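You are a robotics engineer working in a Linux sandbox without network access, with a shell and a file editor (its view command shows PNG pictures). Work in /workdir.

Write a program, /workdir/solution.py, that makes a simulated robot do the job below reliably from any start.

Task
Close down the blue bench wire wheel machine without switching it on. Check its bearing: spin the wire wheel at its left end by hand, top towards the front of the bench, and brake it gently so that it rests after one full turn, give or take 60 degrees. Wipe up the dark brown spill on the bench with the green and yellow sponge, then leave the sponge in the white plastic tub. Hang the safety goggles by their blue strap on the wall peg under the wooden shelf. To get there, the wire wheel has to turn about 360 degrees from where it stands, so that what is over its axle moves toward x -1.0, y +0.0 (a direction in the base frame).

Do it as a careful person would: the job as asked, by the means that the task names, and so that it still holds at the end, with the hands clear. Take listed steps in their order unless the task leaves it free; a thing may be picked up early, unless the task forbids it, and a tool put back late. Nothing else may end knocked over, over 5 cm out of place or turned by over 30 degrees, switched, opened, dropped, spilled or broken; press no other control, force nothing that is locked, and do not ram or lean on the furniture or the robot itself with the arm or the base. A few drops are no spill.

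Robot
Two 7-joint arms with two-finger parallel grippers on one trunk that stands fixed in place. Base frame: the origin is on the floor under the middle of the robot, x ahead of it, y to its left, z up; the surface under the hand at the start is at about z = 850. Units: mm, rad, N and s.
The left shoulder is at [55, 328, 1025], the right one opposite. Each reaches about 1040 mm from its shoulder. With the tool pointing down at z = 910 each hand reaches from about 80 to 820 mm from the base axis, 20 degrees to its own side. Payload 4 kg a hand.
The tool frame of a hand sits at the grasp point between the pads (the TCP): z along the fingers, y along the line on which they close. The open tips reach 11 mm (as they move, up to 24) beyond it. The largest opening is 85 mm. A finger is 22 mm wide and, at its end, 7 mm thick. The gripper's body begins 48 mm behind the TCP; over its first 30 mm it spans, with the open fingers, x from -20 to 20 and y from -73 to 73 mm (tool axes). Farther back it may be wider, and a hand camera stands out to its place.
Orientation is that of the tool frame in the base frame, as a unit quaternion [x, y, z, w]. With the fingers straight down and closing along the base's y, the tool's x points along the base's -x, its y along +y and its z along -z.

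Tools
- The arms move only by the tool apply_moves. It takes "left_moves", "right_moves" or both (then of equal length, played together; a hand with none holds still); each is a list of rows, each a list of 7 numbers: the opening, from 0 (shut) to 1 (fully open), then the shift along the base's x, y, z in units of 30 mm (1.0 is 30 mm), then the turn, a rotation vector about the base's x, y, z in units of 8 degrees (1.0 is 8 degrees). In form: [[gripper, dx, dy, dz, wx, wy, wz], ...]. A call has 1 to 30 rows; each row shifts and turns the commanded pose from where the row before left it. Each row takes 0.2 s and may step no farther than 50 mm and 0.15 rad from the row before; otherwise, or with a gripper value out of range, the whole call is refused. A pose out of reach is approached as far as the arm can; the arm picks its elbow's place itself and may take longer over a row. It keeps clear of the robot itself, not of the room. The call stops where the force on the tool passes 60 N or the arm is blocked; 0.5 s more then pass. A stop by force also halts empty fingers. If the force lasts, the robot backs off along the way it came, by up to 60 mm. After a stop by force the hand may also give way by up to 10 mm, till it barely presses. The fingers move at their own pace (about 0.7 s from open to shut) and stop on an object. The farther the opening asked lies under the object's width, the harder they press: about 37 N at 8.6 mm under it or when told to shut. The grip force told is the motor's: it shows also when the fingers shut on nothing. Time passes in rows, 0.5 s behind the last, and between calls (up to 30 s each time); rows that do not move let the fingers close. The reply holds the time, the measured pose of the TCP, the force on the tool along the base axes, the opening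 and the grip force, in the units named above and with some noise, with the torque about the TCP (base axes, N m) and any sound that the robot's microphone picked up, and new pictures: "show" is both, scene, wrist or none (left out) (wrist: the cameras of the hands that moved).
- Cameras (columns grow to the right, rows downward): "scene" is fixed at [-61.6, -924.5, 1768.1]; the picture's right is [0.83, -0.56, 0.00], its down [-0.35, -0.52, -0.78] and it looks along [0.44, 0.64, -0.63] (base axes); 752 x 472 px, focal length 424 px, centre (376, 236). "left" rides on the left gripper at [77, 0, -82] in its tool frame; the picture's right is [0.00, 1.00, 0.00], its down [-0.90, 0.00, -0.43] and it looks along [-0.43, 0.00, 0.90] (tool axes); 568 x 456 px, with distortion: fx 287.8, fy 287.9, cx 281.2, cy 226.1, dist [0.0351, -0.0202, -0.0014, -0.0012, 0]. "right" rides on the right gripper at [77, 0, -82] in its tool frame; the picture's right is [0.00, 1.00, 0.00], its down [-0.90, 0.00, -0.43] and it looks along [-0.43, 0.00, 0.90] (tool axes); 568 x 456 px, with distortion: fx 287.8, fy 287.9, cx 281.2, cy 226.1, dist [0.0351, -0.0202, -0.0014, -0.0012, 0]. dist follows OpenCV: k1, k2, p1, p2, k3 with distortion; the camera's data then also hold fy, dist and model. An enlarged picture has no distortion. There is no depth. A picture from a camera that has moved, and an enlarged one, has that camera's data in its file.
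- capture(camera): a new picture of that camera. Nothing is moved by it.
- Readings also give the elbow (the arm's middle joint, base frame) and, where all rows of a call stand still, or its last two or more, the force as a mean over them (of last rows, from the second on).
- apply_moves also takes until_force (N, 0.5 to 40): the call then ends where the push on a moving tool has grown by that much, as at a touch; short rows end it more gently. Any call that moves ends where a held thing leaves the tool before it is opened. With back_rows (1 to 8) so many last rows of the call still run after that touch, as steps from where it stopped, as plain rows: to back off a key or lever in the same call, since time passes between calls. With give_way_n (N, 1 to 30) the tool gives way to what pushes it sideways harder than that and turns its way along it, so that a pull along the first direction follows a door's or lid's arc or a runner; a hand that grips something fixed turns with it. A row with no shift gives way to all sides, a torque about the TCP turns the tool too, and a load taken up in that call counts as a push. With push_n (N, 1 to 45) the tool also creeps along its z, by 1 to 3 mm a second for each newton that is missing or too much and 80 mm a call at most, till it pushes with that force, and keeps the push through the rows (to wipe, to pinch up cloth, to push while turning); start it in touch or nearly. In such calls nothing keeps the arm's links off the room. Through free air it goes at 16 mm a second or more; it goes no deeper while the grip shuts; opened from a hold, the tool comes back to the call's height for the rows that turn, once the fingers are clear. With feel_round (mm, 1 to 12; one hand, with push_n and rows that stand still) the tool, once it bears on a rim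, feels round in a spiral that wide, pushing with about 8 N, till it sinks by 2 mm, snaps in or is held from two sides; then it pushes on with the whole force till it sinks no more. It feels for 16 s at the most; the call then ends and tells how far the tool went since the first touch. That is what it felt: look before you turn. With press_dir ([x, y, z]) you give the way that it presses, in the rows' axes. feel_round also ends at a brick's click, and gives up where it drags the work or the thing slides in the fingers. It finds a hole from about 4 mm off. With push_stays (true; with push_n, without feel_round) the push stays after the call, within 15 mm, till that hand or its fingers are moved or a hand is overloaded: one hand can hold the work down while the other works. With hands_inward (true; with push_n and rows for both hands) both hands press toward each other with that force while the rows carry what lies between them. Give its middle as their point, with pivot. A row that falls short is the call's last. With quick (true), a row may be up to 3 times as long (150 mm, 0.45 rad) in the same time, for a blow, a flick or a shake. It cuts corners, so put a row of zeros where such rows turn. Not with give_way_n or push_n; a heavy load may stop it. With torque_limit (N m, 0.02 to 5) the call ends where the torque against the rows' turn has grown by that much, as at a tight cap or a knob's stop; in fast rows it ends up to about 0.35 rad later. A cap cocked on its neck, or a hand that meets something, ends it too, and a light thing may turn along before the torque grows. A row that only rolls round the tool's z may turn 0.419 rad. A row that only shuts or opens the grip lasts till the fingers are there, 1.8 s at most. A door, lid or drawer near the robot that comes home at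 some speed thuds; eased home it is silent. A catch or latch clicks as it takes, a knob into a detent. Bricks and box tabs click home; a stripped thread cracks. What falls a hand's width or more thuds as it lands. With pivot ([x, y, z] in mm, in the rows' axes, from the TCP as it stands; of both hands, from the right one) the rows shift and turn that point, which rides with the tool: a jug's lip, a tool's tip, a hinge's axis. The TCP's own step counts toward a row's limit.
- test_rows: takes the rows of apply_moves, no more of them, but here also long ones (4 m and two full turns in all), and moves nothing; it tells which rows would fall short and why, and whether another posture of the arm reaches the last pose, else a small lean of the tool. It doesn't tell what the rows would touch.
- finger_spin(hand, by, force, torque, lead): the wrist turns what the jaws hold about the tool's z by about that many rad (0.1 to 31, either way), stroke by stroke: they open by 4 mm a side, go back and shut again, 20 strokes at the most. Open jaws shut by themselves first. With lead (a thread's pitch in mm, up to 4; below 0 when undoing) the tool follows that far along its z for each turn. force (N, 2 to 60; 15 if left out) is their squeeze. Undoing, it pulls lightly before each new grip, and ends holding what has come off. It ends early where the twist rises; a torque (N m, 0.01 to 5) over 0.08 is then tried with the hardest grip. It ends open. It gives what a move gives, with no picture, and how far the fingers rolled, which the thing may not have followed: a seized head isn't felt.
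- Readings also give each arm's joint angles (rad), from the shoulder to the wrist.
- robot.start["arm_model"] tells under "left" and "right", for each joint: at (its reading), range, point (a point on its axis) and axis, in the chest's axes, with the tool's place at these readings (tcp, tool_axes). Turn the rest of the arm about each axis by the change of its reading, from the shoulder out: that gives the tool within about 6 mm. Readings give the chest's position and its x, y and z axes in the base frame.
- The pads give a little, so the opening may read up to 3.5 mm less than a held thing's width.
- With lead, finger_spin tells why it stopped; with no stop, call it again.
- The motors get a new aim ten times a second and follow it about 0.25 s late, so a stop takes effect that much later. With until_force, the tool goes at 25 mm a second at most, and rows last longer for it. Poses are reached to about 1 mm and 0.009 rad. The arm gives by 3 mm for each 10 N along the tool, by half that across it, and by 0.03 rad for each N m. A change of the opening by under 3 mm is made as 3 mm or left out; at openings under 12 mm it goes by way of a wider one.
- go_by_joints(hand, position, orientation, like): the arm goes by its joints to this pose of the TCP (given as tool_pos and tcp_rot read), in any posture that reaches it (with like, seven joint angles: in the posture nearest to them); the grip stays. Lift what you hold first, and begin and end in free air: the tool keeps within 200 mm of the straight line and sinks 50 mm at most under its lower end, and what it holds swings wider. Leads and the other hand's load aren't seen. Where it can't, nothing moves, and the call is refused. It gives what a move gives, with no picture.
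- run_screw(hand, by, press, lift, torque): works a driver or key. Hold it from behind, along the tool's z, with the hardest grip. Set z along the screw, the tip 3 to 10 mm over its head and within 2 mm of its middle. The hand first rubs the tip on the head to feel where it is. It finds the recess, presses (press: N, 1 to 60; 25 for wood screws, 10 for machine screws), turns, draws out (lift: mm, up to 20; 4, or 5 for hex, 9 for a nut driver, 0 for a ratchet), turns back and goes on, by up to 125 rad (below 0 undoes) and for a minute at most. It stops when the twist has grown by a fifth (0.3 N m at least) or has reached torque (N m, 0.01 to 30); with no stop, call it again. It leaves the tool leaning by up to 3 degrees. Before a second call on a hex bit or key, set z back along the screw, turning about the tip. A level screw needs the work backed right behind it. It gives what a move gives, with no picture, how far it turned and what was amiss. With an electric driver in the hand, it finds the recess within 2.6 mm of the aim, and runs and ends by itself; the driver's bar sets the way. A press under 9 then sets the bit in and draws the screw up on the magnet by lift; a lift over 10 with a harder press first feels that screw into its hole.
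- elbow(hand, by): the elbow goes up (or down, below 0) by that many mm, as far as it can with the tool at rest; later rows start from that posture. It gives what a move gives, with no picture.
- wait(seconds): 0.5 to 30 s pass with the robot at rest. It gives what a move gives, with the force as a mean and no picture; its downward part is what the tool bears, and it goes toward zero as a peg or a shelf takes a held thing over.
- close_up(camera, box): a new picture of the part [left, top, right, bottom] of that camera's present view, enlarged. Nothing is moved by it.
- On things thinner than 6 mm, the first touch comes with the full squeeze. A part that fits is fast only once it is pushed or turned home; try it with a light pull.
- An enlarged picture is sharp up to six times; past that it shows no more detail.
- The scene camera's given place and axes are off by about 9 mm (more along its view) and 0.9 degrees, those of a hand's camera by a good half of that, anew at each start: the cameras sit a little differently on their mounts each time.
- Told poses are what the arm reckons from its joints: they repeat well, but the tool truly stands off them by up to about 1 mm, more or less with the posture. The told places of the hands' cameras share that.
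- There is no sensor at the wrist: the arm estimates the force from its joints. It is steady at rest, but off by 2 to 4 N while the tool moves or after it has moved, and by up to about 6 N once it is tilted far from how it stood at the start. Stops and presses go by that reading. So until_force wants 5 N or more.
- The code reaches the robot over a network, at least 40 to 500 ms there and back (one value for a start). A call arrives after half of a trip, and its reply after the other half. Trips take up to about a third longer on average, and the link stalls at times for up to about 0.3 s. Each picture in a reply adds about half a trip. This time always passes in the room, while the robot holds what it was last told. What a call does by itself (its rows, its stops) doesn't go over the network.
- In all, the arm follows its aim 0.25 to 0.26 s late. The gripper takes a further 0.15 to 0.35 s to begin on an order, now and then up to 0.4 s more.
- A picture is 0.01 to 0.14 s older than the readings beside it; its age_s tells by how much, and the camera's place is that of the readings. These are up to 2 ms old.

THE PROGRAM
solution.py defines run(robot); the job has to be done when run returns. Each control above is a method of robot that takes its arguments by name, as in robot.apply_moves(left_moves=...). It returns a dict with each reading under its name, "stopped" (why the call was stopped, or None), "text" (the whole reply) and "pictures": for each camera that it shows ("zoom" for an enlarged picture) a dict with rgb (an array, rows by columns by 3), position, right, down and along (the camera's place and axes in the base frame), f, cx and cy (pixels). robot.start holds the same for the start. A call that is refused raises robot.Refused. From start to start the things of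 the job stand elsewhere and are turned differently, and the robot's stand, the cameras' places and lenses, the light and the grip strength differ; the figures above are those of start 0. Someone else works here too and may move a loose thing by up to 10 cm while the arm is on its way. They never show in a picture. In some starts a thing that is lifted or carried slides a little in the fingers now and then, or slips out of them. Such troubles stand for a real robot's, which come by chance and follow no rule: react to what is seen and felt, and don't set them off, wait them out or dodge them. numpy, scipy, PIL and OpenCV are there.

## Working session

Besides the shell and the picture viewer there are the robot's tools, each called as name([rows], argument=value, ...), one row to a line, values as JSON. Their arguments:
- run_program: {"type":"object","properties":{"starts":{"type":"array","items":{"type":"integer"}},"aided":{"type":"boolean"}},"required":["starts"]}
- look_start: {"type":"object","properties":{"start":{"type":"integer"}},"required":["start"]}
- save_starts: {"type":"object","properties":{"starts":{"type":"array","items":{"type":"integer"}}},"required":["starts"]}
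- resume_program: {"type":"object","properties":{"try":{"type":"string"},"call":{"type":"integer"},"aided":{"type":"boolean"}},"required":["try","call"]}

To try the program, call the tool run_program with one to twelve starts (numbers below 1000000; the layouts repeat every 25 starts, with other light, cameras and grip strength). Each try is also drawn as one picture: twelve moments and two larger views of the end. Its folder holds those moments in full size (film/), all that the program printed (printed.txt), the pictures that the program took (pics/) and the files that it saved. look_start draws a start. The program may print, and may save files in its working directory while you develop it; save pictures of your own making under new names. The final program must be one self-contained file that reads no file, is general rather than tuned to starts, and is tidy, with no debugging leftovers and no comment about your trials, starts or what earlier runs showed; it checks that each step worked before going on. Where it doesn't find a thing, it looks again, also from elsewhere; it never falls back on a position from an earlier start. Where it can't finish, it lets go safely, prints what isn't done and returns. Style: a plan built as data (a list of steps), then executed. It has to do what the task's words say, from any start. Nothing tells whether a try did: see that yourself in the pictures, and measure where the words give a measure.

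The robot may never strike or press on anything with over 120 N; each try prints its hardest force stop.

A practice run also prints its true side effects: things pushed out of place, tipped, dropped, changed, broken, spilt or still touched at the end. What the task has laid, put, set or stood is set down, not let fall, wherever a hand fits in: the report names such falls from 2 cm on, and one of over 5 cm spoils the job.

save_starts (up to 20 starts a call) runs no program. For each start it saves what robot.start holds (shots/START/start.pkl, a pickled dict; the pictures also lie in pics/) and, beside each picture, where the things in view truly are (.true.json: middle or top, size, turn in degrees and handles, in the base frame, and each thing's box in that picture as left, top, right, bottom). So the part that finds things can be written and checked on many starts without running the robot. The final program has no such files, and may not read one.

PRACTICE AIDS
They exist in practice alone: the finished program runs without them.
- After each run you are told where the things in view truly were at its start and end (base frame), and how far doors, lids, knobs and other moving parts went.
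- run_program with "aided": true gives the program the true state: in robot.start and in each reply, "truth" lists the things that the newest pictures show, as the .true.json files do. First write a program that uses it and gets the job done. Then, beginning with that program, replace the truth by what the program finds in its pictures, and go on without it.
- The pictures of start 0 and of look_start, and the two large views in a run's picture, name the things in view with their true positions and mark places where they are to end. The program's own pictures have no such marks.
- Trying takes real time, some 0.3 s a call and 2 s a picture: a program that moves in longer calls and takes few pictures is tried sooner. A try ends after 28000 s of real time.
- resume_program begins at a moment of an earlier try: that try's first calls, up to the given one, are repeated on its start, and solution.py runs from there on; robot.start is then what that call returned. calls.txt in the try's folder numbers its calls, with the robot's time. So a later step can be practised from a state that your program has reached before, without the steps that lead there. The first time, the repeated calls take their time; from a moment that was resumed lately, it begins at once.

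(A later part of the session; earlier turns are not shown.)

```bash
cd /workdir && cat src/c_find.py
```

```text
# ---------------------------------------------------------------- finding things

# What a finder reports: a pose, how far it can be trusted (0 to 1), and a size if that varies.
Sighting = namedtuple("Sighting", "pose trust size", defaults=[None])

GREEN = dict(hue=(85, 175), saturation=(0.22, 1), value=(0.07, 1))
YELLOW = dict(hue=(39, 70), saturation=(0.55, 1), value=(0.15, 1))
RED = dict(hue=(-16, 11), saturation=(0.58, 1), value=(0.28, 1))
STEEL_BLUE = dict(hue=(170, 235), saturation=(0.10, 0.8), value=(0.08, 1))
PALE = dict(saturation=(0, 0.3), value=(0.25, 1))
DARK_BROWN = dict(hue=(-8, 26), saturation=(0.72, 1), value=(0.05, 0.45))

COMPASS = np.array([[np.cos(a), np.sin(a)] for a in np.radians(np.arange(0, 360, 15))])


def slab(length, width, radius, heights):
    """Points round a rectangle with rounded corners, at each of the heights."""
    ring = np.sign(COMPASS + 1e-6) * (np.array([length, width]) / 2 - radius) + radius * COMPASS
    return np.array([[*point, z] for z in heights for point in ring])


class Patch:
    """A patch of colour in a view, to be compared with the outline of a convex body."""

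    def __init__(self, view, pixels, hidden):
        self.view, self.pixels, self.hidden = view, pixels, hidden
        reach = pixels @ COMPASS.T
        self.extent = reach.max(0) + 0.5
        column, row = pixels[reach.argmax(0)].astype(int).T
        self.cut = grown(hidden, 7)[row, column]

    def misses(self, corners, cut=None):
        """How far the patch sticks out of the body's outline or falls short of it, all round."""
        cut = self.cut if cut is None else cut
        gap = self.extent - (self.view.project(corners) @ COMPASS.T).max(0)
        gap *= self.view.scale(corners.mean(0))
        gap -= np.clip(0.7 * gap @ ~cut / max(np.count_nonzero(~cut), 1), -2.5, 2.5)
        return np.where(cut, np.maximum(gap, 0), gap)

    def trust(self, corners, tolerance):
        outermost = corners[(self.view.project(corners) @ COMPASS.T).argmax(0)]
        cut = self.cut | (self.view.sample(self.hidden, outermost[None], outside=1)[0] > 0.5)
        in_sight = np.count_nonzero(self.view.outline(corners) & ~self.hidden)
        misfit = norm(self.misses(corners, cut)) / np.sqrt(max(np.count_nonzero(~cut), 1))
        misfit /= tolerance + self.view.scale(corners.mean(0))
        if misfit > 1 or len(self.pixels) < 0.7 * in_sight:
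            return 0.0
        return float(np.mean(~cut) * (1 - 0.5 * misfit))


def patches(view, mask, hidden, least=120):
    return [Patch(view, pixels, hidden) for pixels in blobs(mask & ~hidden, least)[:8]]


def over_bench(points):
    x, y = np.asarray(points)[..., 0], np.asarray(points)[..., 1]
    return (x > 100) & (x < 1100) & (np.abs(y) < 950)


def fit_lying(patch, corners, tolerance):
    """The pose on the bench in which a box-like body fills the patch, its x along its length."""
    spots = patch.view.on_plane(patch.pixels[::3], BENCH + corners[:, 2].max())
    middle, size, angle = cv2.minAreaRect(spots[:, :2].astype(np.float32))
    length = np.ptp(corners[:, 0])
    if not (over_bench(middle) and 0.5 * length < max(size) < 1.6 * length):
        return None
    fits = [least_squares(lambda at: patch.misses(lying(*at).apply(corners)),
                          [*middle, np.radians(angle + quarter)], x_scale=[1, 1, 0.02],
                          loss="soft_l1", max_nfev=25) for quarter in (0, 90)]
    pose = lying(*min(fits, key=lambda fit: fit.cost).x)
    return Sighting(pose, patch.trust(pose.apply(corners), tolerance))


def sponge_mask(view):
    return closed(view.colour(**GREEN) | view.colour(**YELLOW), 5)


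def find_sponge(view):
    """The sponge with its green layer up, or else upside down or on a long side."""
    green = closed(view.colour(**GREEN), 5)
    for patch in patches(view, green, view.hidden):
        found = fit_lying(patch, slab(91, 61, 6, (27, 34)), 3.5)
        if found:
            yield found._replace(size=(90, 60, 32))
    for patch in patches(view, sponge_mask(view), view.hidden):
        has_green = green[patch.pixels[:, 1].astype(int), patch.pixels[:, 0].astype(int)].mean()
        if has_green > 0.5 or patch.cut.mean() > 0.15:
            continue
        for length, width, height in ((90, 60, 32), (90, 32, 60), (60, 32, 90)):
            found = fit_lying(patch, slab(length, width, 6, (4, height)), 2.5)
            if found:
                yield Sighting(found.pose, 0.8 * found.trust, (length, width, height))


TUB_BODY = np.vstack([slab(165, 108, 14, (43, 46)), slab(140, 84, 14, (0,))])


def find_tub(view):
    hidden = view.hidden | grown(opened(sponge_mask(view), 7), 5)
    for brightness in (0.3, 0.5, 0.7):
        white = opened(view.colour(saturation=(0, 0.22), value=(brightness, 1)), 3)
        for patch in patches(view, white, hidden, least=600):
            whole = view.outline(view.on_plane(patch.pixels[::5], BENCH)) & ~hidden
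            if view.colour(saturation=(0, 0.25))[whole].mean() > 0.85 and (
                    np.percentile(view.rgb[whole], 85) > 165):
                yield fit_lying(Patch(view, np.argwhere(whole)[:, ::-1].astype(float), hidden),
                                TUB_BODY, 3.0)


def find_spill(view):
    """A compact, dark brown patch on the bench; its size is along the base's x and y."""
    hidden = view.hidden | grown(opened(sponge_mask(view), 7), 5)
    for patch in patches(view, opened(closed(view.colour(**DARK_BROWN), 7), 5), hidden):
        spots = view.on_plane(patch.pixels, BENCH)[:, :2]
        low, high = spots.min(0), spots.max(0)
        area = cv2.contourArea(cv2.convexHull(spots.astype(np.float32)))
        rim = cv2.contourArea(cv2.convexHull(patch.pixels.astype(np.float32)))
        solid = min(len(spots) / max(rim, 1), 1)
        narrow, wide = sorted(cv2.minAreaRect(spots.astype(np.float32))[1])
        if over_bench(low) and 2500 < area < 16000 and narrow > 0.55 * wide and solid > 0.75:
            yield Sighting(lying(*(low + high) / 2, 0), solid * np.mean(~patch.cut) ** 3, high - low)


# The machine, from the hub of its wheel.
HUB_HEIGHT = BENCH + 130
SWITCH = np.array([-83.0, -88.0, -95.0])
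MOTOR = box((-40, 40), (-200, -60), (-35, 40))


def find_machine(view):
    """The hub of the wheel, from the red switch under the blue motor."""
    blue = view.colour(**STEEL_BLUE)
    for patch in patches(view, view.colour(**RED), view.hidden, least=25):
        switch = view.on_plane(patch.pixels.mean(0), HUB_HEIGHT + SWITCH[2])[0]
        area = len(patch.pixels) * view.scale(switch) ** 2
        motor = view.outline(switch - SWITCH + MOTOR) & ~view.hidden
        if over_bench(switch) and 120 < area < 1400 and motor.sum() > 300 and not patch.cut.any():
            if blue[motor].mean() > 0.6:
                yield Sighting(Pose(switch - SWITCH, np.eye(3)), min(area / 350, 1) * blue[motor].mean())


def strap_points(angles, offsets):
    """Points of the strap of goggles that lie on the bench; the angle is 0 at the strap's back."""
    sine, cosine = (np.sign(w) * np.abs(w) ** 0.88 for w in (np.sin(angles), np.cos(angles)))
    middle = np.column_stack([79.7 * sine, 17.5 + 59.4 * cosine, 9.8 + 22.9 * (1 - cosine) ** 0.87])
    return np.vstack([middle + Z * offset for offset in offsets])


STRAP_BAND = strap_points(np.linspace(-1.95, 1.95, 160), np.linspace(-9, 9, 10))
STRAP_LINE = strap_points(np.linspace(-1.7, 1.7, 50), (-6, 6))
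STRAP_BACK = strap_points(np.zeros(1), (0,))[0]
VISOR = np.array([[u, -62 + 34 * (u / 80) ** 2 + v, z]
                  for u in range(-72, 73, 12) for v, z in ((0, 70), (4, 40))])
INSIDE_STRAP = box(range(-45, 46, 15), (5, 20, 35, 50), (0,))


class Strap:
    """The blue pixels of a view that lie within reach of the strap of goggles at the given pose."""

    def __init__(self, view, pose, reach):
        self.view, self.scale = view, view.scale(pose.apply(STRAP_BACK))
        blue, wide = strap_mask(view, self.scale)
        pixels = np.argwhere(blue)[:, ::-1].astype(float)
        pixels = pixels[self._stray(pixels, pose) < reach]
        self.pixels = pixels[::max(len(pixels) // 150, 1)]
        self.gap = cv2.distanceTransform((~blue).astype(np.uint8), cv2.DIST_L2, 5)
        self.clear = ~(view.hidden | wide)
        self.behind_visor = grown(opened(view.colour(**PALE), 5), 5)

    def _stray(self, pixels, pose):
        return cKDTree(self.view.project(pose.apply(STRAP_BAND))).query(pixels)[0] * self.scale

    def misses(self, pose):
        """From each blue pixel to the band, from the band to blue, and what of it is in sight."""
        line = pose.apply(STRAP_LINE)[None]
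        return (self._stray(self.pixels, pose), self.view.sample(self.gap, line)[0] * self.scale,
                self.view.sample(self.clear, line)[0])

    def fit(self, pose_of, count, softness, stiffness=1.0):
        """Fit a pose given by so many numbers, each of which is about 0, give or take 1."""
        def residuals(numbers):
            stray, bare, in_sight = self.misses(pose_of(numbers))
            misses = np.concatenate([stray, bare * in_sight])
            return np.concatenate([scale * np.sqrt(np.log1p((misses / scale) ** 2)), stiffness * numbers])

        def slopes(numbers):
            return np.column_stack([(residuals(numbers + step) - residuals(numbers - step)) / 0.06
                                    for step in 0.03 * np.eye(count)])

        numbers = np.zeros(count)
        for scale in softness:
            numbers = least_squares(residuals, numbers, slopes, max_nfev=14).x
        return pose_of(numbers)

    def trust(self, pose):
        stray, bare, in_sight = self.misses(pose)
        near = 1.5 + 1.5 * self.scale
        in_sight *= (bare < near) | (self.view.sample(self.behind_visor, pose.apply(STRAP_LINE)[None])[0] < 0.5)
        covered = (bare < near) @ in_sight / max(in_sight.sum(), 1)
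        return float(covered ** 2 * np.sqrt(np.mean(stray < near) * in_sight.mean()))


def strap_mask(view, scale):
    """Masks of narrow blue things, and of those that are too wide for the strap."""
    _, green, blue = cv2.split(cv2.GaussianBlur(view.rgb.astype(np.float32), (0, 0), 0.7))
    blueness = (blue - green) / (blue + green + 30)
    ground = cv2.morphologyEx(blueness, cv2.MORPH_OPEN, np.ones((int(32 / scale) | 1,) * 2))
    wide = grown(ground > 0.03, 9)
    return (blueness > 0.03) & (blueness > ground + 0.08) & ~wide & ~view.hidden, wide


def likeness(view, pose):
    """How well the view shows the bench inside the strap, and a paler visor, at this pose."""
    smooth = cv2.GaussianBlur(view.rgb, (0, 0), 1)
    inside, visor = (view.sample(smooth, spots)[view.sample(view.hidden, spots, outside=1) < 0.5]
                     for spots in (pose.apply(INSIDE_STRAP)[None], pose.apply(VISOR)[None]))
    bench = np.median(inside[:, 2]) if len(inside) else 60.0
    is_bench = inside[:, 0] > inside[:, 2]
    is_visor = (visor.min(1) > 0.62 * visor.max(1)) & (visor[:, 2] > 1.2 * bench + 5)
    return float(np.prod([min((right.sum() + 3) / (len(right) + 6) / 0.7, 1) ** 1.5
                          for right in (is_bench, is_visor)]))


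def find_goggles(view):
    """Goggles that lie on the bench, with their y axis toward the back of the strap."""
    blue, _ = strap_mask(view, view.scale(view.on_plane(view.centre, BENCH + 40)[0]))
    for pixels in blobs(closed(blue, 13), 100)[:6]:
        spots = view.on_plane(pixels, BENCH + 22)[:, :2]
        middle, size, _ = cv2.minAreaRect(spots.astype(np.float32))
        if not (over_bench(middle) and 60 < max(size) < 230):
            continue
        guesses = [lying(*(spots.mean(0) - 48 * np.array([-np.sin(yaw), np.cos(yaw)])), yaw)
                   for yaw in np.radians(np.arange(0, 360, 45))]
        found = Sighting(lying(*middle, 0), 0.0)
        for softness, reach in (((8,), 90), ((3, 1.5), 25)):
            strap = Strap(view, found.pose, reach)
            poses = [strap.fit(lambda n: Pose(guess.p + 30 * (n[0] * X + n[1] * Y),
                                              turn(Z * 0.5 * n[2]) @ guess.R), 3, softness)
                     for guess in guesses]
            found = max((Sighting(pose, strap.trust(pose) * likeness(view, pose)) for pose in poses),
                        key=lambda sighting: sighting.trust)
            guesses = [found.pose]
        yield found


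def follow_goggles(view, pose, pivot, play, stiffness=1.0):
    """The pose of goggles that have moved a little from the given one.

    The play tells how far they may have slid along and turned about the pivot's axes.
    """
    def moved(numbers):
        change = Pose(numbers[:3] * play[:3], turn(numbers[3:] * play[3:]))
        return pivot.times(change).times(pivot.inverse()).times(pose)

    strap = Strap(view, pose, reach=10 + 2 * play[0])
    if len(strap.pixels) < 30:
        return Sighting(pose, 0.0)
    found = strap.fit(moved, 6, (8, 3, 1.5), stiffness)
    return Sighting(found, strap.trust(found))


# The wooden plate that bears the peg, from the top of the peg's rod, halfway along it.
PEG_PLATE = box((49, 59), (-50, 50), (-34.5, 24.5))


def reddish_patches(view, around):
    """The patches in this part of the view that are redder than most of it."""
    red, green, _ = cv2.split(cv2.GaussianBlur(view.rgb.astype(np.float32) + 1, (0, 0), 0.8))
    redness = (red - green * np.median((red / green)[around])) * around
    masks = (redness > part * np.percentile(redness[around], 97) for part in (0.55, 0.68))
    return [patch for mask in masks
            for patch in patches(view, opened(closed(opened(mask, 3), 9), 5), view.hidden, least=600)]


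def find_peg(views, near):
    """The peg's place from views of its plate, or None."""
    chosen = []
    for view in views:
        options = reddish_patches(view, view.outline(near + 3 * PEG_PLATE - [100, 0, 0]))
        fits = [(least_squares(lambda at: patch.misses(at + PEG_PLATE), near, loss="soft_l1").x, patch)
                for patch in options]
        fits = [(patch.trust(at + PEG_PLATE, 2.5), patch) for at, patch in fits if norm(at - near) < 200]
        trust, patch = max(fits, key=lambda fit: fit[0], default=(0, None))
        if trust > 0.4:
            chosen.append(patch)
    if len(chosen) < 2:
        return None
    fit = least_squares(lambda at: np.concatenate([patch.misses(at + PEG_PLATE) for patch in chosen]),
                        near, loss="soft_l1")
    return fit.x if np.median(np.abs(fit.fun)) < 3.0 else None


def wheel_middle(view, guess):
    """The point of the wheel's left face toward which its wires run."""
    pitch = 0.4
    across, up = np.meshgrid(*[np.arange(-90, 90, pitch)] * 2)
    face = np.log(view.sample(view.rgb.sum(2), guess + np.dstack([across, 0 * up, up])) + 40)
    face = cv2.GaussianBlur(face, (0, 0), 1)
    slope = np.dstack([cv2.Sobel(face, cv2.CV_32F, 1, 0), cv2.Sobel(face, cv2.CV_32F, 0, 1)])
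    xx, xy, yy = (cv2.GaussianBlur(slope[..., i] * slope[..., j], (0, 0), 7)[::4, ::4].ravel()
                  for i, j in ((0, 0), (0, 1), (1, 1)))
    angle = 0.5 * np.arctan2(2 * xy, xx - yy)
    normals = np.column_stack([np.cos(angle), np.sin(angle)])
    clarity = np.hypot(2 * xy, xx - yy) / (xx + yy + 1e-9)
    spots = np.column_stack([across[::4, ::4].ravel(), up[::4, ::4].ravel()])
    middle = np.zeros(2)
    for softness in (20, 12, 8, 5, 4, 3):
        radius = np.linalg.norm(spots - middle, axis=1)
        miss = np.sum(normals * (spots - middle), 1)
        ring = (radius > 35) & (radius < 62)
        weighted = normals.T * ring * clarity ** 2 / (1 + (miss / softness) ** 2) ** 2
        middle = np.linalg.solve(weighted @ normals, weighted @ np.sum(normals * spots, 1))
    if norm(middle) > 22 or np.mean(np.abs(miss[ring]) < 6) < 0.4:
        raise Trouble("the wheel's wires are not to be seen")
    return guess + middle[0] * X + middle[1] * Z


def wire_pattern(view, middle):
    """The light and dark of the wires, by radius and by quarter degree in the wanted direction."""
    angle, radius = np.meshgrid(np.radians(np.arange(0, 360, 0.25)), np.arange(35.0, 63.0))
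    spots = middle + np.dstack([-radius * np.sin(angle), 0 * angle, radius * np.cos(angle)])
    light = np.log(view.sample(view.rgb.sum(2), spots) + 40)
    grain = gaussian_filter(light, (2, 1), mode=("nearest", "wrap")) - gaussian_filter(
        light, (2, 12), mode=("nearest", "wrap"))
    return grain / np.sqrt(gaussian_filter(grain ** 2, (4, 40), mode=("nearest", "wrap")) + 1e-4)


def turn_of_pattern(before, after):
    """The angle in degrees between two wire patterns, and how clearly it stands out."""
    count = before.shape[1]
    score = np.zeros(count)
    for sector in np.eye(12).repeat(count // 12, 1):
        spectrum = np.fft.rfft(after * sector) * np.conj(np.fft.rfft(before))
        score += maximum_filter1d(np.fft.irfft(spectrum.sum(0)), 5, mode="wrap")
    score -= score.mean()
    best = int(score.argmax())
    return best * 360 / count, score[best] / np.roll(score, -best)[24:-24].max()


def best_sighting(finder, views, least=0.42):
    found = [sighting for view in views for sighting in finder(view) if sighting]
    return max((s for s in found if s.trust >= least), key=lambda s: s.trust, default=None)
```

```bash
cd /workdir && cat src/d_steps.py
```

```text
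# ---------------------------------------------------------------- the robot's knowledge

FINDERS = {"machine": find_machine, "spill": find_spill, "sponge": find_sponge,
           "tub": find_tub, "goggles": find_goggles}

# Where a hand looks from, as (x, y toward its own side, z, yaw toward its own side, pitch).
SURVEY = [(380, 335, 1230, 0, 0), (530, 200, 1250, 0, 30), (370, 170, 1080, -70, 0)]
FURTHER_LOOKOUTS = [(480, 480, 1200, 0, 25), (300, 560, 1150, 40, 10), (330, 100, 1150, -20, 15),
                    (560, 330, 1220, 30, 20), (600, 100, 1230, -20, 35)]

# What a hand carries: its name, its pose in the tool frame and the tool's pose when it was taken.
Load = namedtuple("Load", "name in_hand taken_at size")


class Job:
    """The two hands, and where the things were last seen."""

    def __init__(self, robot):
        readings = dict(robot.start)
        self.left, self.right = (Hand(robot, name, readings) for name in ("left", "right"))
        self.hands = (self.right, self.left)
        self.seen = {}
        self.wires = None
        self.wheel_turn = 0.0
        self.peg = None

    def other(self, hand):
        return self.left if hand is self.right else self.right

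    def holder(self, name):
        return next((hand for hand in self.hands if hand.load and hand.load.name == name), None)

    def where(self, name):
        if self.seen.get(name) is None:
            self.search(name)
        return self.seen[name]

    def forget(self, names):
        self.seen.update(dict.fromkeys(names))

    def search(self, name, first=None):
        """Look from one place after another until the thing is clearly seen."""
        found = []
        for hand in sorted(self.hands, key=lambda hand: (hand.load is not None, hand is not first)):
            self.other(hand).park()
            for lookout in SURVEY + FURTHER_LOOKOUTS:
                found.append(best_sighting(FINDERS[name], [look_from(hand, lookout)]))
                if found[-1] and found[-1].trust > 0.6:
                    self.seen[name] = found[-1]
                    return
        self.seen[name] = max(filter(None, found), key=lambda sighting: sighting.trust, default=None)
        if self.seen[name] is None:
            raise Trouble(f"the {name} is nowhere to be seen")

    def home_in(self, hand, name, hover_over, height):
        """Hover over a loose thing until a picture shows that it still lies under the hand."""
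        for _ in range(6):
            before = self.where(name)
            hover = hover_over(before)
            self.other(hand).park()
            hand.travel(hover, height)
            now = best_sighting(FINDERS[name], [hand.look()])
            if now is None:
                hand.rise(hover.p[2] + 170)
                now = best_sighting(FINDERS[name], [hand.look()])
            self.seen[name] = now
            if now is None:
                self.search(name, first=hand)
            elif norm(now.pose.p - before.pose.p) < 8 and hover_over(now).near(hover, 20.0, 0.2):
                hand.line(hover_over(now))
                return now
        raise Trouble(f"the {name} is not where it was seen")


def look_from(hand, lookout):
    x, y, z, yaw, pitch = lookout
    hand.travel(pointing([x, y * hand.side, z], yaw * hand.side, pitch), height=1150)
    return hand.look()


def survey(job):
    """Look over the bench, set the cameras right and note where the things are."""
    views = []
    for hand in job.hands:
        own = [hand.first_view()]
        hand.rise(CLEAR)
        own += [look_from(hand, lookout) for lookout in SURVEY]
        hand.park()
        hand.mount = find_mount(own)
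        views += [view.remounted(hand.mount) for view in own]
    for name, finder in FINDERS.items():
        job.seen[name] = best_sighting(finder, views)


# ---------------------------------------------------------------- the wire wheel

WHEEL_RADIUS = 69.0
WHEEL_FACE = 10 * Y
OUTWARD = unit([-0.743, 0, 0.669])      # where the finger tips meet the rim, in front of the guard
ONWARD = np.cross(-Y, OUTWARD)          # the way the rim is to move there
RIM_PRESS = 3.5
FLICK_TURN = 70.0                       # degrees that one flick is good for
BRAKED_TURN = 32.0                      # degrees through which the fingers can stay on the rim
# The watching camera's place from the hub, nearly on the wheel's axis, with its yaw, pitch and roll.
WATCH_POSTS = [((-10, 320, 43), -74, 78, -90), ((-25, 370, 45), -72, 80, -90), ((0, 290, 45), -76, 76, -90)]


def at_rim(hub, radius, onward):
    return Pose(hub + radius * OUTWARD + onward * ONWARD, axes(-OUTWARD, -ONWARD))


class WheelWatch:
    """The left hand's camera, posted where it sees the wheel's left face."""

    def __init__(self, job):
        self.job, self.posts = job, list(WATCH_POSTS)
        self._take_post()

    def _take_post(self):
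        if not self.posts:
            raise Trouble("the wheel's turn cannot be read")
        hub = self.job.where("machine").pose.p
        offset, *bearing = self.posts.pop(0)
        self.job.left.travel(with_camera_at(hub + offset, *bearing), height=1150)
        pixels = self.job.left.look().project(hub + box((-85, 85), (10,), (-85, 85)))
        self.frame = [*map(int, pixels.min(0)), *map(int, pixels.max(0))]

    def read(self):
        """Degrees that the wheel has turned in all; it must be read after each stroke."""
        job = self.job
        while True:
            try:
                view = job.left.look_closer(self.frame)
                self.hub = wheel_middle(view, job.where("machine").pose.p + WHEEL_FACE) - WHEEL_FACE
                wires = wire_pattern(view, self.hub + WHEEL_FACE)
                angle, clarity = (0, np.inf) if job.wires is None else turn_of_pattern(job.wires, wires)
                if clarity > 1.5:
                    job.wires = wires
                    job.wheel_turn += (angle + 90) % 360 - 90
                    return job.wheel_turn
            except Trouble:
                pass
            self._take_post()


def bear_on_rim(hand, hub, onward):
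    """Feel for the rim with the shut finger tips, and press on it lightly."""
    touching = WHEEL_RADIUS + TIP_REACH
    hand.line(at_rim(hub, touching + 12, onward), step=20.0)
    if not hand.feel(at_rim(hub, touching - 10, onward), force=6.0, step=2.0):
        raise Trouble("the fingers did not meet the wheel")
    if abs((hand.pose.p - hub) @ OUTWARD - touching) > 9:
        raise Trouble("the fingers met something that is not the wheel's rim")
    hand.play([-OUTWARD * RIM_PRESS / 2] * 2)


def flick(hand, hub, degrees):
    """One quick stroke along the rim, after which the wheel runs on by itself."""
    bear_on_rim(hand, hub, -8)
    hand.play([ONWARD * 70 * np.sqrt(np.clip((degrees - 36) / 36, 0.3, 1.15))], quick=True)
    hand.play([OUTWARD * 15])


def spin_and_brake(hand, hub, degrees):
    """Run the wheel up, stay on its rim and slow it to a stop."""
    bear_on_rim(hand, hub, TIP_HALF_WIDTH - 3)
    angles = np.radians(degrees) * np.cumsum([0, 0.2, 0.3, 0.22, 0.14, 0.08, 0.04, 0.02])
    rim = np.outer(np.cos(angles), OUTWARD) + np.outer(np.sin(angles), ONWARD)
    hand.play(np.diff(rim * (WHEEL_RADIUS - RIM_PRESS), axis=0))
    hand.play([rim[-1] * 8] * 2)


def spin_wheel(job):
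    """The bearing drags, so the wheel is spun in several strokes; the last one brakes it."""
    hand = job.right
    hand.set_opening(0)
    clear = at_rim(job.where("machine").pose.p, 150, 0)
    hand.travel(clear, height=1150)
    watch = WheelWatch(job)
    for _ in range(16):
        to_go = 360 - watch.read()
        if to_go < 15:
            break
        if to_go > BRAKED_TURN + 40:
            free = to_go - BRAKED_TURN
            flick(hand, watch.hub, free / np.ceil(free / FLICK_TURN - 0.15))
        else:
            spin_and_brake(hand, watch.hub, min(to_go, BRAKED_TURN))
        hand.withdraw()
    hand.line(clear)
    if abs(watch.read() - 360) > 45:
        raise Trouble(f"the wheel has turned by {job.wheel_turn:.0f} degrees")
    job.left.park()
    hand.park()
    hand.set_opening(FULL_OPENING)


# ---------------------------------------------------------------- the sponge

CARRY = 1060.0              # the sponge is carried at this height
SPONGE_SQUEEZE = 0.6        # the opening, as a part of the sponge's width
WIPE_PUSH = 8.0
TUB_FLOOR = BENCH + 4


def easiest(hand, options):
    """The first list of poses that the hand reaches; each option has two ways round."""
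    for ways in options:
        ranked = []
        for poses in ways:
            if hand.reaches(*poses):
                joints = hand.posture(poses[0])
                ranked.append((twist(joints) + 0.3 * abs(joints[6] - hand.joints[6]), poses))
        if ranked:
            return min(ranked, key=lambda entry: entry[0])[1]
    return None


def upright_over(hand, pose, heights, leans=(0,)):
    """Tool poses at these heights over a thing, with the camera toward either of its ends."""
    yaw = np.degrees(heading(pose.R[:, 0]))
    return easiest(hand, ([[hand.leaning(pointing(pose.at_height(z).p, yaw + half), lean) for z in heights]
                           for half in (0, 180)] for lean in leans))


def sponge_grasp(hand, sponge):
    top = BENCH + sponge.size[2]
    return upright_over(hand, sponge.pose, (top + 90, top - 1), leans=(0, 6, -6))


def over_tub(hand, tub, leans=(0, 6, -6, 12, -12, -18)):
    return upright_over(hand, tub.pose, (BENCH + 115, TUB_FLOOR + 18), leans)


def wiping_corners(hand, spill, size):
    """Tool poses at the ends of two lanes in which the sponge, broadside on, covers the spill."""
    along = spill.size[0] / 2 + 6
    aside = max(spill.size[1] / 2 + 16 - size[0] / 2, 8)
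    corners = spill.pose.p + box((-along, along), (-aside, aside), (size[2] + 2,))
    return easiest(hand, [[[pointing(corner, yaw) for corner in corners] for yaw in (90, -90)]])


def needs(ways, what):
    if not ways:
        raise Trouble(f"the {what} is out of reach")
    return ways


def seize(hand, opening, name, sighting):
    hand.set_opening(opening)
    if not hand.grips():
        raise Trouble(f"the fingers missed the {name}")
    hand.load = Load(name, hand.pose.inverse().times(sighting.pose), hand.pose, sighting.size)


def release(hand, opening):
    hand.load = None
    hand.set_opening(opening)


def take_sponge(job, hand):
    if job.holder("sponge") is hand:
        return
    if job.holder("sponge"):
        set_down(job, job.holder("sponge"))
    hand.set_opening(FULL_OPENING)
    sponge = job.home_in(hand, "sponge", lambda seen: needs(sponge_grasp(hand, seen), "sponge")[0], CARRY)
    grasp = Pose(sponge.pose.p + Z * (sponge.size[2] - 1), hand.pose.R)
    hand.set_opening(sponge.size[1] + 18)
    if hand.feel(grasp) and hand.pose.p[2] > grasp.p[2] + 5:
        raise Trouble("the fingers met something on their way to the sponge")
    job.seen["sponge"] = None
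    seize(hand, SPONGE_SQUEEZE * sponge.size[1], "sponge", sponge)
    hand.withdraw()


def set_down(job, hand):
    """Put the hand's load back where it was taken."""
    load = hand.load
    job.other(hand).park()
    hand.travel(load.taken_at.shifted(50 * Z), CARRY if load.name == "sponge" else CLEAR)
    hand.feel(load.taken_at.shifted(-4 * Z))
    release(hand, load.size[1] + 18)
    job.seen[load.name] = Sighting(load.taken_at.times(load.in_hand), 0.5, load.size)
    hand.withdraw()


def stain_left(hand, spill):
    """Square millimetres at the spill's place that are much darker than the bench round it."""
    tool = hand.pose
    hand.go(hand.drawn_in(Pose(spill.pose.p + 215 * Z - 85 * tool.R[:, 0], tool.R)))
    view = hand.look()
    grid = bench_grid(spill.pose.p[:2] - spill.size / 2 - 25, spill.pose.p[:2] + spill.size / 2 + 25, 1.0)
    in_sight = view.sample(view.hidden | grown(opened(sponge_mask(view), 7), 9), grid, outside=1) == 0
    if in_sight.mean() < 0.7:
        raise Trouble("the place of the spill is hidden")
    light = cv2.GaussianBlur(view.sample(view.rgb[..., 1:].sum(2), grid), (0, 0), 1)
    stain = opened(in_sight & (light < 0.48 * np.percentile(light[in_sight], 60)), 3)
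    return float(stain[15:-15, 15:-15].sum())


def rub(hand, corners):
    """Press the sponge on the bench and go to and fro in each lane."""
    hand.travel(corners[0].shifted(45 * Z), CARRY)
    if not hand.feel(corners[0].shifted(-14 * Z)):
        raise Trouble("the sponge did not meet the bench")
    path = [corners[index].p for index in (0, 2, 0, 2, 0, 1, 3, 1, 3, 1) * 2 + (0,)]
    shifts = []
    for stroke in np.diff(path, axis=0):
        count = int(np.ceil(norm(stroke) / 22))
        shifts += [stroke / count] * count
    hand.play(shifts, push_n=WIPE_PUSH)
    hand.withdraw()


def wipe_spill(job):
    spill = job.where("spill")
    hand = job.holder("sponge")
    if hand is None:
        sponge, tub = job.where("sponge"), job.seen["tub"]
        able = [hand for hand in (job.left, job.right)
                if sponge_grasp(hand, sponge) and wiping_corners(hand, spill, sponge.size)]
        hand = max(needs(able, "sponge"), key=lambda hand: bool(tub and over_tub(hand, tub, leans=(0,))))
        take_sponge(job, hand)
    for _ in range(3):
        rub(hand, needs(wiping_corners(hand, spill, hand.load.size), "spill"))
        if stain_left(hand, spill) < 60:
            return
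    set_down(job, hand)
    raise Trouble("some of the spill is still there")


def lies_in(tub, sponge):
    return bool(np.all(np.abs(tub.pose.inverse().apply(sponge.pose.p)[:2]) < (50, 30)))


def stow_sponge(job):
    holder = job.holder("sponge")
    if holder is None and lies_in(job.where("tub"), job.where("sponge")):
        return
    able = [hand for hand in (job.left, job.right) if over_tub(hand, job.where("tub"))]
    hand = max(needs(able, "tub"), key=lambda hand: hand is holder)
    take_sponge(job, hand)
    tub = job.home_in(hand, "tub", lambda seen: needs(over_tub(hand, seen), "tub")[0], CARRY)
    resting = Pose(tub.pose.at_height(TUB_FLOOR + hand.load.size[2]).p, hand.pose.R)
    hand.feel(resting.shifted(-14 * Z))
    if hand.pose.p[2] > resting.p[2] + 20:
        raise Trouble("the sponge met something above the tub's floor")
    width = hand.load.size[1]
    for lift, play in ((4, 8), (13, 20)):       # wide fingers would jam deep in the tub
        hand.line(hand.pose.shifted(lift * Z))
        release(hand, width + play)
    hand.withdraw()
    hand.rise(BENCH + 200)
    view = hand.look()
    sponge = job.seen["sponge"] = best_sighting(find_sponge, [view])
    tub = job.seen["tub"] = best_sighting(find_tub, [view]) or tub
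    if sponge is None or not lies_in(tub, sponge):
        raise Trouble("the sponge is not seen in the tub")
    hand.park()
    hand.set_opening(FULL_OPENING)


# ---------------------------------------------------------------- the goggles

# Points on the outside of the nearly shut gripper and its camera, in the tool frame.
GRIPPER = np.vstack([box((-x, 0, x), (-y, 0, y), (z,)) for x, y, z in (
    (11, 18, 24), (11, 20, 5), (13, 26, -13), (16, 42, -28), (18, 54, -46), (20, 67, -64), (38, 60, -85),
    (45, 45, -120), (48, 48, -160), (48, 48, -220))]
    + [box((62, 92), (-15, 15), (-97, -67)), box((60, 100), (-45, 0, 45), (-170, -130))])
# Points on the outside of the goggles, in their own frame.
GOGGLES = np.vstack([strap_points(np.linspace(-1.95, 1.95, 27), (-9, 9)), VISOR,
                     box((-83, 83), (-35, -20, -5), (20, 40, 60))])
# What the hand must keep clear of: the machine from its hub, the wall's fittings from the peg.
MACHINE_BLOCKS = [((-62, 62), (-238, -40), (-130, 62)), ((-70, 90), (-45, 25), (-130, 85)),
                  ((-100, 70), (-205, -65), (-130, -60)), ((-112, -60), (-60, 38), (-130, -30))]
WALL_BLOCKS = [((-60, 60), (-400, 400), (53, 80)), ((48, 60), (-400, 400), (-300, 80)),
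               ((-20, 60), (79, 400), (-104, -84)), ((-20, 60), (115, 400), (-150, -53)),
               ((-35, -5), (-108, -90), (30, 53)), ((-5, 25), (-108, -90), (7, 53)),
               ((25, 60), (-108, -90), (-16, 53))]
PEG_FROM_HUB = np.array([160.0, 50.0, 324.0])   # where to look first
OVER_PEG = np.array([-10.0, 0.0, 33.0])         # the strap's back, between the peg's tip and the shelf
STRAP_OPENING = 32.0
GRIP_PLAY = np.array([6.0, 2.0, 6.0, 0.15, 0.3, 0.08])
HANGING_PLAY = np.array([25.0, 12.0, 6.0, 0.3, 0.3, 0.3])


def locate_peg(job):
    hand = job.right
    job.left.park()
    near = job.where("machine").pose.p + PEG_FROM_HUB
    views = []
    for aside, back in ((-120, 300), (50, 300), (-40, 380), (-260, 340), (160, 340)):
        post = with_camera_at(near + [-back, aside, 45], -np.degrees(np.arctan2(aside, back + 50)), 90)
        if hand.reaches(post):
            hand.travel(post)
            views.append(hand.look())
            job.peg = find_peg(views, near)
            if job.peg is not None:
                return
    raise Trouble("the peg is nowhere to be seen")


def hanging(peg, lean=13.0, swing=0.0, roll=0.0):
    """The goggles' pose with the back of the strap over the peg."""
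    rotation = (turn(Z * np.radians(swing)) @ turn(-Y * np.radians(lean)) @ turn(X * np.radians(roll))
                @ np.column_stack([-Y, Z, -X]))
    return Pose(peg + OVER_PEG - rotation @ STRAP_BACK, rotation)


def pose_to_hang(hand, peg, in_hand):
    """The tool's pose that brings the strap over the peg with the most room to spare, or None."""
    points = np.vstack([in_hand.inverse().apply(GRIPPER), GOGGLES])
    options = []
    for shift in box((0, -12), (-3, -9), (0,)):
        for lean, swing, roll in box((5, 13, 21), (-10, 0, 10, 20), (-10, -5, 0, 5)):
            goggles = hanging(peg + shift, lean, swing, roll)
            spots = goggles.apply(points) - peg
            room = clearance(np.vstack([spots - drop * Z for drop in (0, 17, 34)]), WALL_BLOCKS)
            if room > 0:
                awry = abs(lean - 13) + abs(swing - 5) + abs(roll) + norm(shift)
                options.append((min(room, 12) - awry / 5, goggles.times(in_hand.inverse())))
    ranked = (tool for _, tool in sorted(options, key=lambda option: -option[0]))
    return next((tool for tool in ranked if hand.reaches(tool, tool.shifted(-200 * X))), None)


def strap_grasp(job, hand, goggles):
    """Hover and grasp poses at the strap, beside its back, with the camera toward that back."""
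    hub = job.where("machine").pose.p
    options = []
    for angle, lean in ((a, b) for a in (-0.9, 0.9, -0.7, 0.7, -1.1, 1.1) for b in (0, 8, 16)):
        spot, toward_back = goggles.pose.apply(strap_points(angle * np.array([1, 0.9]), (0,)))
        grasp = hand.leaning(pointing(spot, np.degrees(heading(toward_back - spot))), lean)
        tips = grasp.apply(box((-11, 11), (-9, 9), (TIP_REACH,)))
        grasp = grasp.shifted(grasp.R[:, 2] * (BENCH + 3.5 - tips[:, 2].min()) / grasp.R[2, 2])
        room = clearance(grasp.apply(GRIPPER) - hub, MACHINE_BLOCKS)
        if room > 6:
            at_hand = grasp.near(hand.pose, 130.0, 0.3)
            options.append((min(room, 35) - lean - 40 * abs(abs(angle) - 0.9) - 15 * (angle > 0)
                            + 6 * at_hand, grasp))
    for _, grasp in sorted(options, key=lambda option: -option[0]):
        hover = grasp.shifted(-100 * grasp.R[:, 2])
        if hand.reaches(grasp, hover) and pose_to_hang(hand, job.peg, grasp.inverse().times(goggles.pose)):
            return hover, grasp
    raise Trouble("the strap is out of reach")


def look_at_grip(hand):
    """See how the goggles sit in the fingers now."""
    tool, view = hand.pose, hand.look()
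    found = follow_goggles(view, tool.times(hand.load.in_hand), tool, GRIP_PLAY, stiffness=6.0)
    if found.trust < 0.35:
        raise Trouble("the strap is not seen in the fingers")
    hand.load = hand.load._replace(in_hand=tool.inverse().times(found.pose))


def take_goggles(job, hand):
    hand.set_opening(STRAP_OPENING)
    goggles = job.home_in(hand, "goggles", lambda seen: strap_grasp(job, hand, seen)[0], 1130)
    grasp = strap_grasp(job, hand, goggles)[1]
    if hand.feel(grasp) and hand.pose.p[2] > grasp.p[2] + 5:
        raise Trouble("the fingers met something on their way to the strap")
    job.seen["goggles"] = None
    seize(hand, 0, "goggles", goggles._replace(size=(0, 14, 0)))
    off_machine = unit((goggles.pose.p - job.where("machine").pose.p + 130 * Y) * [1, 1, 0])
    hand.way_back = [hand.drawn_in(grasp.shifted(100 * Z + 30 * off_machine))]
    hand.withdraw()
    look_at_grip(hand)


def hang_goggles(job):
    hand = job.right
    if job.peg is None:
        locate_peg(job)
    if not job.holder("goggles"):
        take_goggles(job, hand)

    def over_peg():
        return needs(pose_to_hang(hand, job.peg, hand.load.in_hand), "peg")

    hand.travel(over_peg().shifted(-200 * X), height=1280)
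    look_at_grip(hand)
    hand.line(over_peg().shifted(-105 * X), step=25)
    look_at_grip(hand)
    hand.line(over_peg().shifted(-100 * X), step=25)
    if hand.feel(over_peg()):
        raise Trouble("the hand met something on its way to the peg")
    hand.feel(hand.pose.shifted(-(OVER_PEG[2] + 3) * Z), force=10.0, step=3.0)
    release(hand, 22)
    hand.way_back = [hand.pose.shifted(-150 * hand.pose.R[:, 2])]
    hand.withdraw()
    hand.set_opening(FULL_OPENING)
    check_hanging(job, hand)
    hand.park()


def check_hanging(job, hand):
    expected = hanging(job.peg).shifted(-OVER_PEG)
    for aside in (-40, -140, 60):
        hand.line(with_camera_at(job.peg + [-300, aside, 45], -np.degrees(np.arctan2(aside, 300)), 90))
        found = follow_goggles(hand.look(), expected, Pose(job.peg, np.eye(3)), HANGING_PLAY)
        if found.trust > 0.4 and clearance(found.pose.apply(STRAP_BAND) - job.peg,
                                           [((-56, 48), (-4, 4), (-8, 0))]) < 10:
            return
    raise Trouble("the goggles are not seen on the peg")


# ---------------------------------------------------------------- the plan

# The things of a step are looked for afresh if it fails more than once.
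Step = namedtuple("Step", "aim action things tries")

PLAN = [
    Step("look over the bench", survey, [], 2),
    Step("spin the wire wheel through one turn and brake it", spin_wheel, ["machine"], 4),
    Step("wipe up the spill with the sponge", wipe_spill, ["sponge"], 6),
    Step("leave the sponge in the tub", stow_sponge, ["sponge", "tub"], 6),
    Step("hang the goggles on the peg", hang_goggles, ["goggles"], 6),
]


def back_off(job, give_up):
    """Bring the hands into free air; on giving up, set down what they hold."""
    for hand in job.hands:
        try:
            hand.withdraw()
            if not hand.grips():
                hand.load = None
            if hand.load and give_up:
                set_down(job, hand)
            if not hand.load:
                hand.park()
                hand.set_opening(FULL_OPENING)
        except Trouble as trouble:
            print(f"While backing off: {trouble}.")


def carry_out(job, step):
    for attempt in range(1, step.tries + 1):
        try:
            step.action(job)
            return True
        except Trouble as trouble:
            print(f"Could not yet {step.aim}: {trouble}.")
            if attempt > 1:
                job.forget(step.things)
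            back_off(job, give_up=attempt == step.tries)
    return False


def run(robot):
    job = Job(robot)
    undone = [step.aim for step in PLAN if not carry_out(job, step)]
    print("Not done: " + "; ".join(undone) + "." if undone else "All is done.")
```

```bash
cd /workdir && cat dbg.py off.py off2.py sm.py lg.sh ed.py; cat t18.py; ls runs | tail -30; nproc
```

```text
# ======== DEBUG HARNESS
import time as _time
np.set_printoptions(precision=1, suppress=True, linewidth=200)
_log = open("log.txt", "w")
_T = {}
def _P(*a):
    print(*a, file=_log, flush=True)
class _Spy:
    def __init__(s, r):
        s._r = r; s.start = r.start; s.Refused = r.Refused; s.n = 0; s._t(r.start)
    def _t(s, out):
        t = out.get("truth") or []
        for x in (t["things"] if isinstance(t, dict) else t): _T[x["name"]] = x
    def __getattr__(s, name):
        f = getattr(s._r, name)
        def g(**k):
            try: out = f(**k)
            except s.Refused as e:
                _P("REFUSED", name, e, {a: np.round(b, 1) for a, b in k.items() if a in ("position", "like")}); raise
            s.n += 1; s._t(out)
            if "left_tool_pos" in out:
                h = k.get("hand") or ("left" if "left_moves" in k else "right")
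                opt = {a: b for a, b in k.items() if a in ("until_force", "push_n", "quick")}
                _P(f" {s.n} t{out['time_s']:.0f} {name[:2]} {h[0]}", np.array(out[h + "_tool_pos"]), "F", np.array(out[h + "_contact_force"]), "w", out[h + "_gripper_width"], "g", out[h + "_grip_force"], "q", np.array(out[h + "_joint angles"]), opt or "", out["stopped"] or "")
            else: _P(f" {s.n} {name} {k}")
            return out
        return g
def _fmt(r):
    if isinstance(r, Sighting): return f"{r.pose.p} yaw {np.degrees(heading(r.pose.R[:, 0])):.0f} trust {r.trust:.2f} {r.size}"
    return r
def _wrap(name, show=_fmt):
    f = globals()[name]
    def g(*a, **k):
        r = f(*a, **k); _P("#", name, getattr(a[0], "__name__", ""), show(r)); return r
    globals()[name] = g
for _n in ["best_sighting", "wheel_middle", "turn_of_pattern", "stain_left", "find_peg", "follow_goggles"]: _wrap(_n)
_wrap("find_mount", lambda m: (m[:3], np.degrees(m[3:])))
_gih = look_at_grip
def look_at_grip(hand):
    before = hand.load.in_hand; _gih(hand); a = hand.load.in_hand
    _P("# in hand back", a.apply(STRAP_BACK), "turned", np.degrees(turn_between(before.R, a.R)), "moved", a.apply(STRAP_BACK) - before.apply(STRAP_BACK))
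_co = carry_out
def carry_out(job, step):
    _P("== STEP", step.aim); r = _co(job, step); _P("== END", r, "turn", job.wheel_turn, "peg", job.peg); return r
_bo = back_off
def back_off(job, give_up):
    import traceback; _P("!! TROUBLE", [(f.name, f.lineno) for f in traceback.extract_tb(__import__("sys").exc_info()[2])], traceback.format_exc().splitlines()[-1]); _bo(job, give_up)
_run = run
def run(robot):
    _run(_Spy(robot))
import pickle as _pk
_vi = View.__init__
def _init(s, picture, tool, opening, mount):
    _vi(s, picture, tool, opening, mount); s.mount = mount
View.__init__ = _init
_dn = [0]
def _plain(x):
    if isinstance(x, View): return ("View", dict(x.picture), _plain(x.tool), x.opening, x.mount)
    if isinstance(x, Pose): return ("Pose", x.p, x.R)
    if isinstance(x, list): return [_plain(y) for y in x]
    return getattr(x, "__name__", x)
def _dump(name):
    f = globals()[name]
    def g(*a, **k):
        if not (name == "best_sighting" and len(a[1]) > 1):
            _dn[0] += 1; _pk.dump(([_plain(x) for x in a], k, dict(_T)), open(f"d{_dn[0]:02d}_{name[:4]}.pkl", "wb")); _P("# dump", _dn[0])
        return f(*a, **k)
    globals()[name] = g
for _n in ["best_sighting", "follow_goggles"]: _dump(_n)
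"""offline helpers: build Views from saved pictures"""
import glob,json,os,time,numpy as np,cv2
from dev import *
exec(''.join(open(f).read() for f in sorted(glob.glob('src/[a-c]_*.py'))))
np.set_printoptions(precision=1,suppress=True,linewidth=200)
CAMR=np.array([[0,1,0],[-0.902,0,-0.431],[-0.431,0,0.902]]).T
def mkview(f,opening=85,mount=np.zeros(6)):
    p=loadpic(f) if isinstance(f,str) else f
    C=np.column_stack([p['right'],p['down'],p['along']]); R=Rotation.from_matrix(C@CAMR.T).as_matrix()
    return View(p,Pose(p['position']-R@CAMERA_PLACE,R),opening,mount)
def tpose(T,n):
    t=T[n]; c=t.get('pivot',t['centre'])
    if n=='sponge':
        k=np.array(t['corners']); a=k[1]-k[0]; b=k[2]-k[1]; d=a if np.hypot(*a[:2])>np.hypot(*b[:2]) else b
        return c[0],c[1],np.degrees(np.arctan2(d[1],d[0]))
    return c[0],c[1],t.get('yaw',0)
def err(s,T,n):
    x,y,a=tpose(T,n); m=360 if 'gog' in n else 180
    return np.array([s.pose.p[0]-x,s.pose.p[1]-y,(np.degrees(heading(s.pose.R[:,0]))-a+m/2)%m-m/2])
FIND={'wire wheel':find_machine,'sponge':find_sponge,'plastic tub':find_tub,'safety goggles':find_goggles}
import re
def mounts(d):
    L=[l for l in open(d+'/log.txt') if 'find_mount' in l]
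    o=[]
    for l in L[-2:]:
        n=np.array(re.findall(r'-?\d+\.?\d*',l),float); o.append(np.r_[n[:3],np.radians(n[3:])])
    return dict(right=o[0],left=o[1])
def startno(d): return int(d.split('start')[1])
import pickle
def _un(x):
    if isinstance(x,tuple) and isinstance(x[0],str) and x[0]=='View': return View(x[1],_un(x[2]),x[3],x[4])
    if isinstance(x,tuple) and isinstance(x[0],str) and x[0]=='Pose': return Pose(x[1],x[2])
    if isinstance(x,list): return [_un(y) for y in x]
    if isinstance(x,str): return globals()[x]
    return x
def undump(d,n):
    a,k,T=pickle.load(open(glob.glob(f'runs/{d}/d{n:02d}_*.pkl')[0],'rb')); return [_un(x) for x in a],k,T
from off import *
import pickle
exec(open('src/d_steps.py').read())
class Fake:
    class Refused(Exception): pass
    def __init__(s,n=0): s.start=pickle.load(open(f'shots/{n}/start.pkl','rb'))
"""summary of the logs of a run number"""
import sys,glob,re
for d in sorted(glob.glob(f'runs/{sys.argv[1]}_start*'),key=lambda d:int(d.split('start')[1])):
    L=open(d+'/log.txt').read().splitlines(); o=d.split('/')[1]
    tp=[re.findall(r'\d[\d.]*',l.replace('float64',''))[:2] for l in L if 'turn_of_pattern' in l]
    o+=' turns '+','.join(f"{(float(a)+90)%360-90:.0f}" for a,b in tp)+f" minclar {min([float(b) for a,b in tp] or [0]):.1f}"
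    o+=' stain '+','.join(l.split()[-1][:5] for l in L if 'stain_left' in l)
    o+=' follow '+','.join(re.findall(r'trust ([\d.]+)',l)[0] for l in L if 'follow_goggles' in l)
    o+=' find '+','.join((l.split()[2][5:7]+(re.findall(r'trust [01]?([\d.]+)',l) or ['-'])[0]) for l in L if 'best_sighting' in l)[:150]
    o+=f" refused {sum('REFUSED' in l for l in L)}"
    print(o)
    for l in L:
        if l.startswith('!!'): print('    ',l[l.index('] ')+2:][:230].replace('<run_path>.',''), re.findall(r"\('(\w+)'",l)[1:4])
#!/bin/bash
# lg.sh RUNDIR 'step regex' [n]
awk "/== STEP $2/{f=1} f" runs/$1/log.txt | head -${3:-60} | sed -e 's/stopped in row \([0-9]*\) ([a-z]* hand): /STOP\1 /' -e 's/np.float64//' -e 's/  */ /g' | cut -c1-${4:-170}
def rep(f,old,new):
    p='src/'+{'a':'a_base','b':'b_hand','c':'c_find','d':'d_steps'}[f]+'.py'
    s=open(p).read(); assert s.count(old)==1,(s.count(old),old); open(p,'w').write(s.replace(old,new))
def between(f,start,end,new):
    p='src/'+{'a':'a_base','b':'b_hand','c':'c_find','d':'d_steps'}[f]+'.py'
    s=open(p).read(); assert s.count(start)==1,(s.count(start),start); i=s.index(start); j=s.index(end,i) if end else len(s)
    open(p,'w').write(s[:i]+new+s[j:])
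from off2 import *
job=Job(Fake()); hand=job.right
for ang in (-0.9,0.9,0.7,1.1,-0.7,-1.1):
    g=lying(400,-400,0)
    spot, tb = g.apply(strap_points(ang * np.array([1, 0.9]), (0,)))
    grasp=pointing([*spot[:2],877.5],np.degrees(heading(tb-spot))); ih=grasp.inverse().times(g)
    for P in ([810,-100,1304.],[1010,-50,1304.]):
        P=np.array(P); t=time.time(); tool=pose_to_hang(hand,P,ih); t=time.time()-t
        if tool is None: print(ang,None); continue
        G=tool.times(ih); R=G.R@np.column_stack([-Y,Z,-X]).T; e=Rotation.from_matrix(R).as_euler('ZYX',degrees=True)
        f=lambda pts:[round(clearance(np.vstack([pts-P-d*Z for d in (0,17,34)]),[b])) for b in WALL_BLOCKS]
        print(ang,'swing,lean,roll',e*[1,-1,1],G.apply(STRAP_BACK)-P,'tool',tool.p-P,'grip',f(tool.apply(GRIPPER)),'gog',f(G.apply(GOGGLES)),round(t,2))
013_start103
013_start110
013_start112
013_start117
013_start121
014_start202
014_start203
014_start204
014_start205
014_start206
014_start207
014_start208
014_start209
014_start210
014_start213
014_start214
014_start220
015_start305
015_start306
015_start311
015_start313
015_start315
015_start317
015_start318
015_start319
015_start320
015_start322
015_start323
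015_start324
016_start11
2
```

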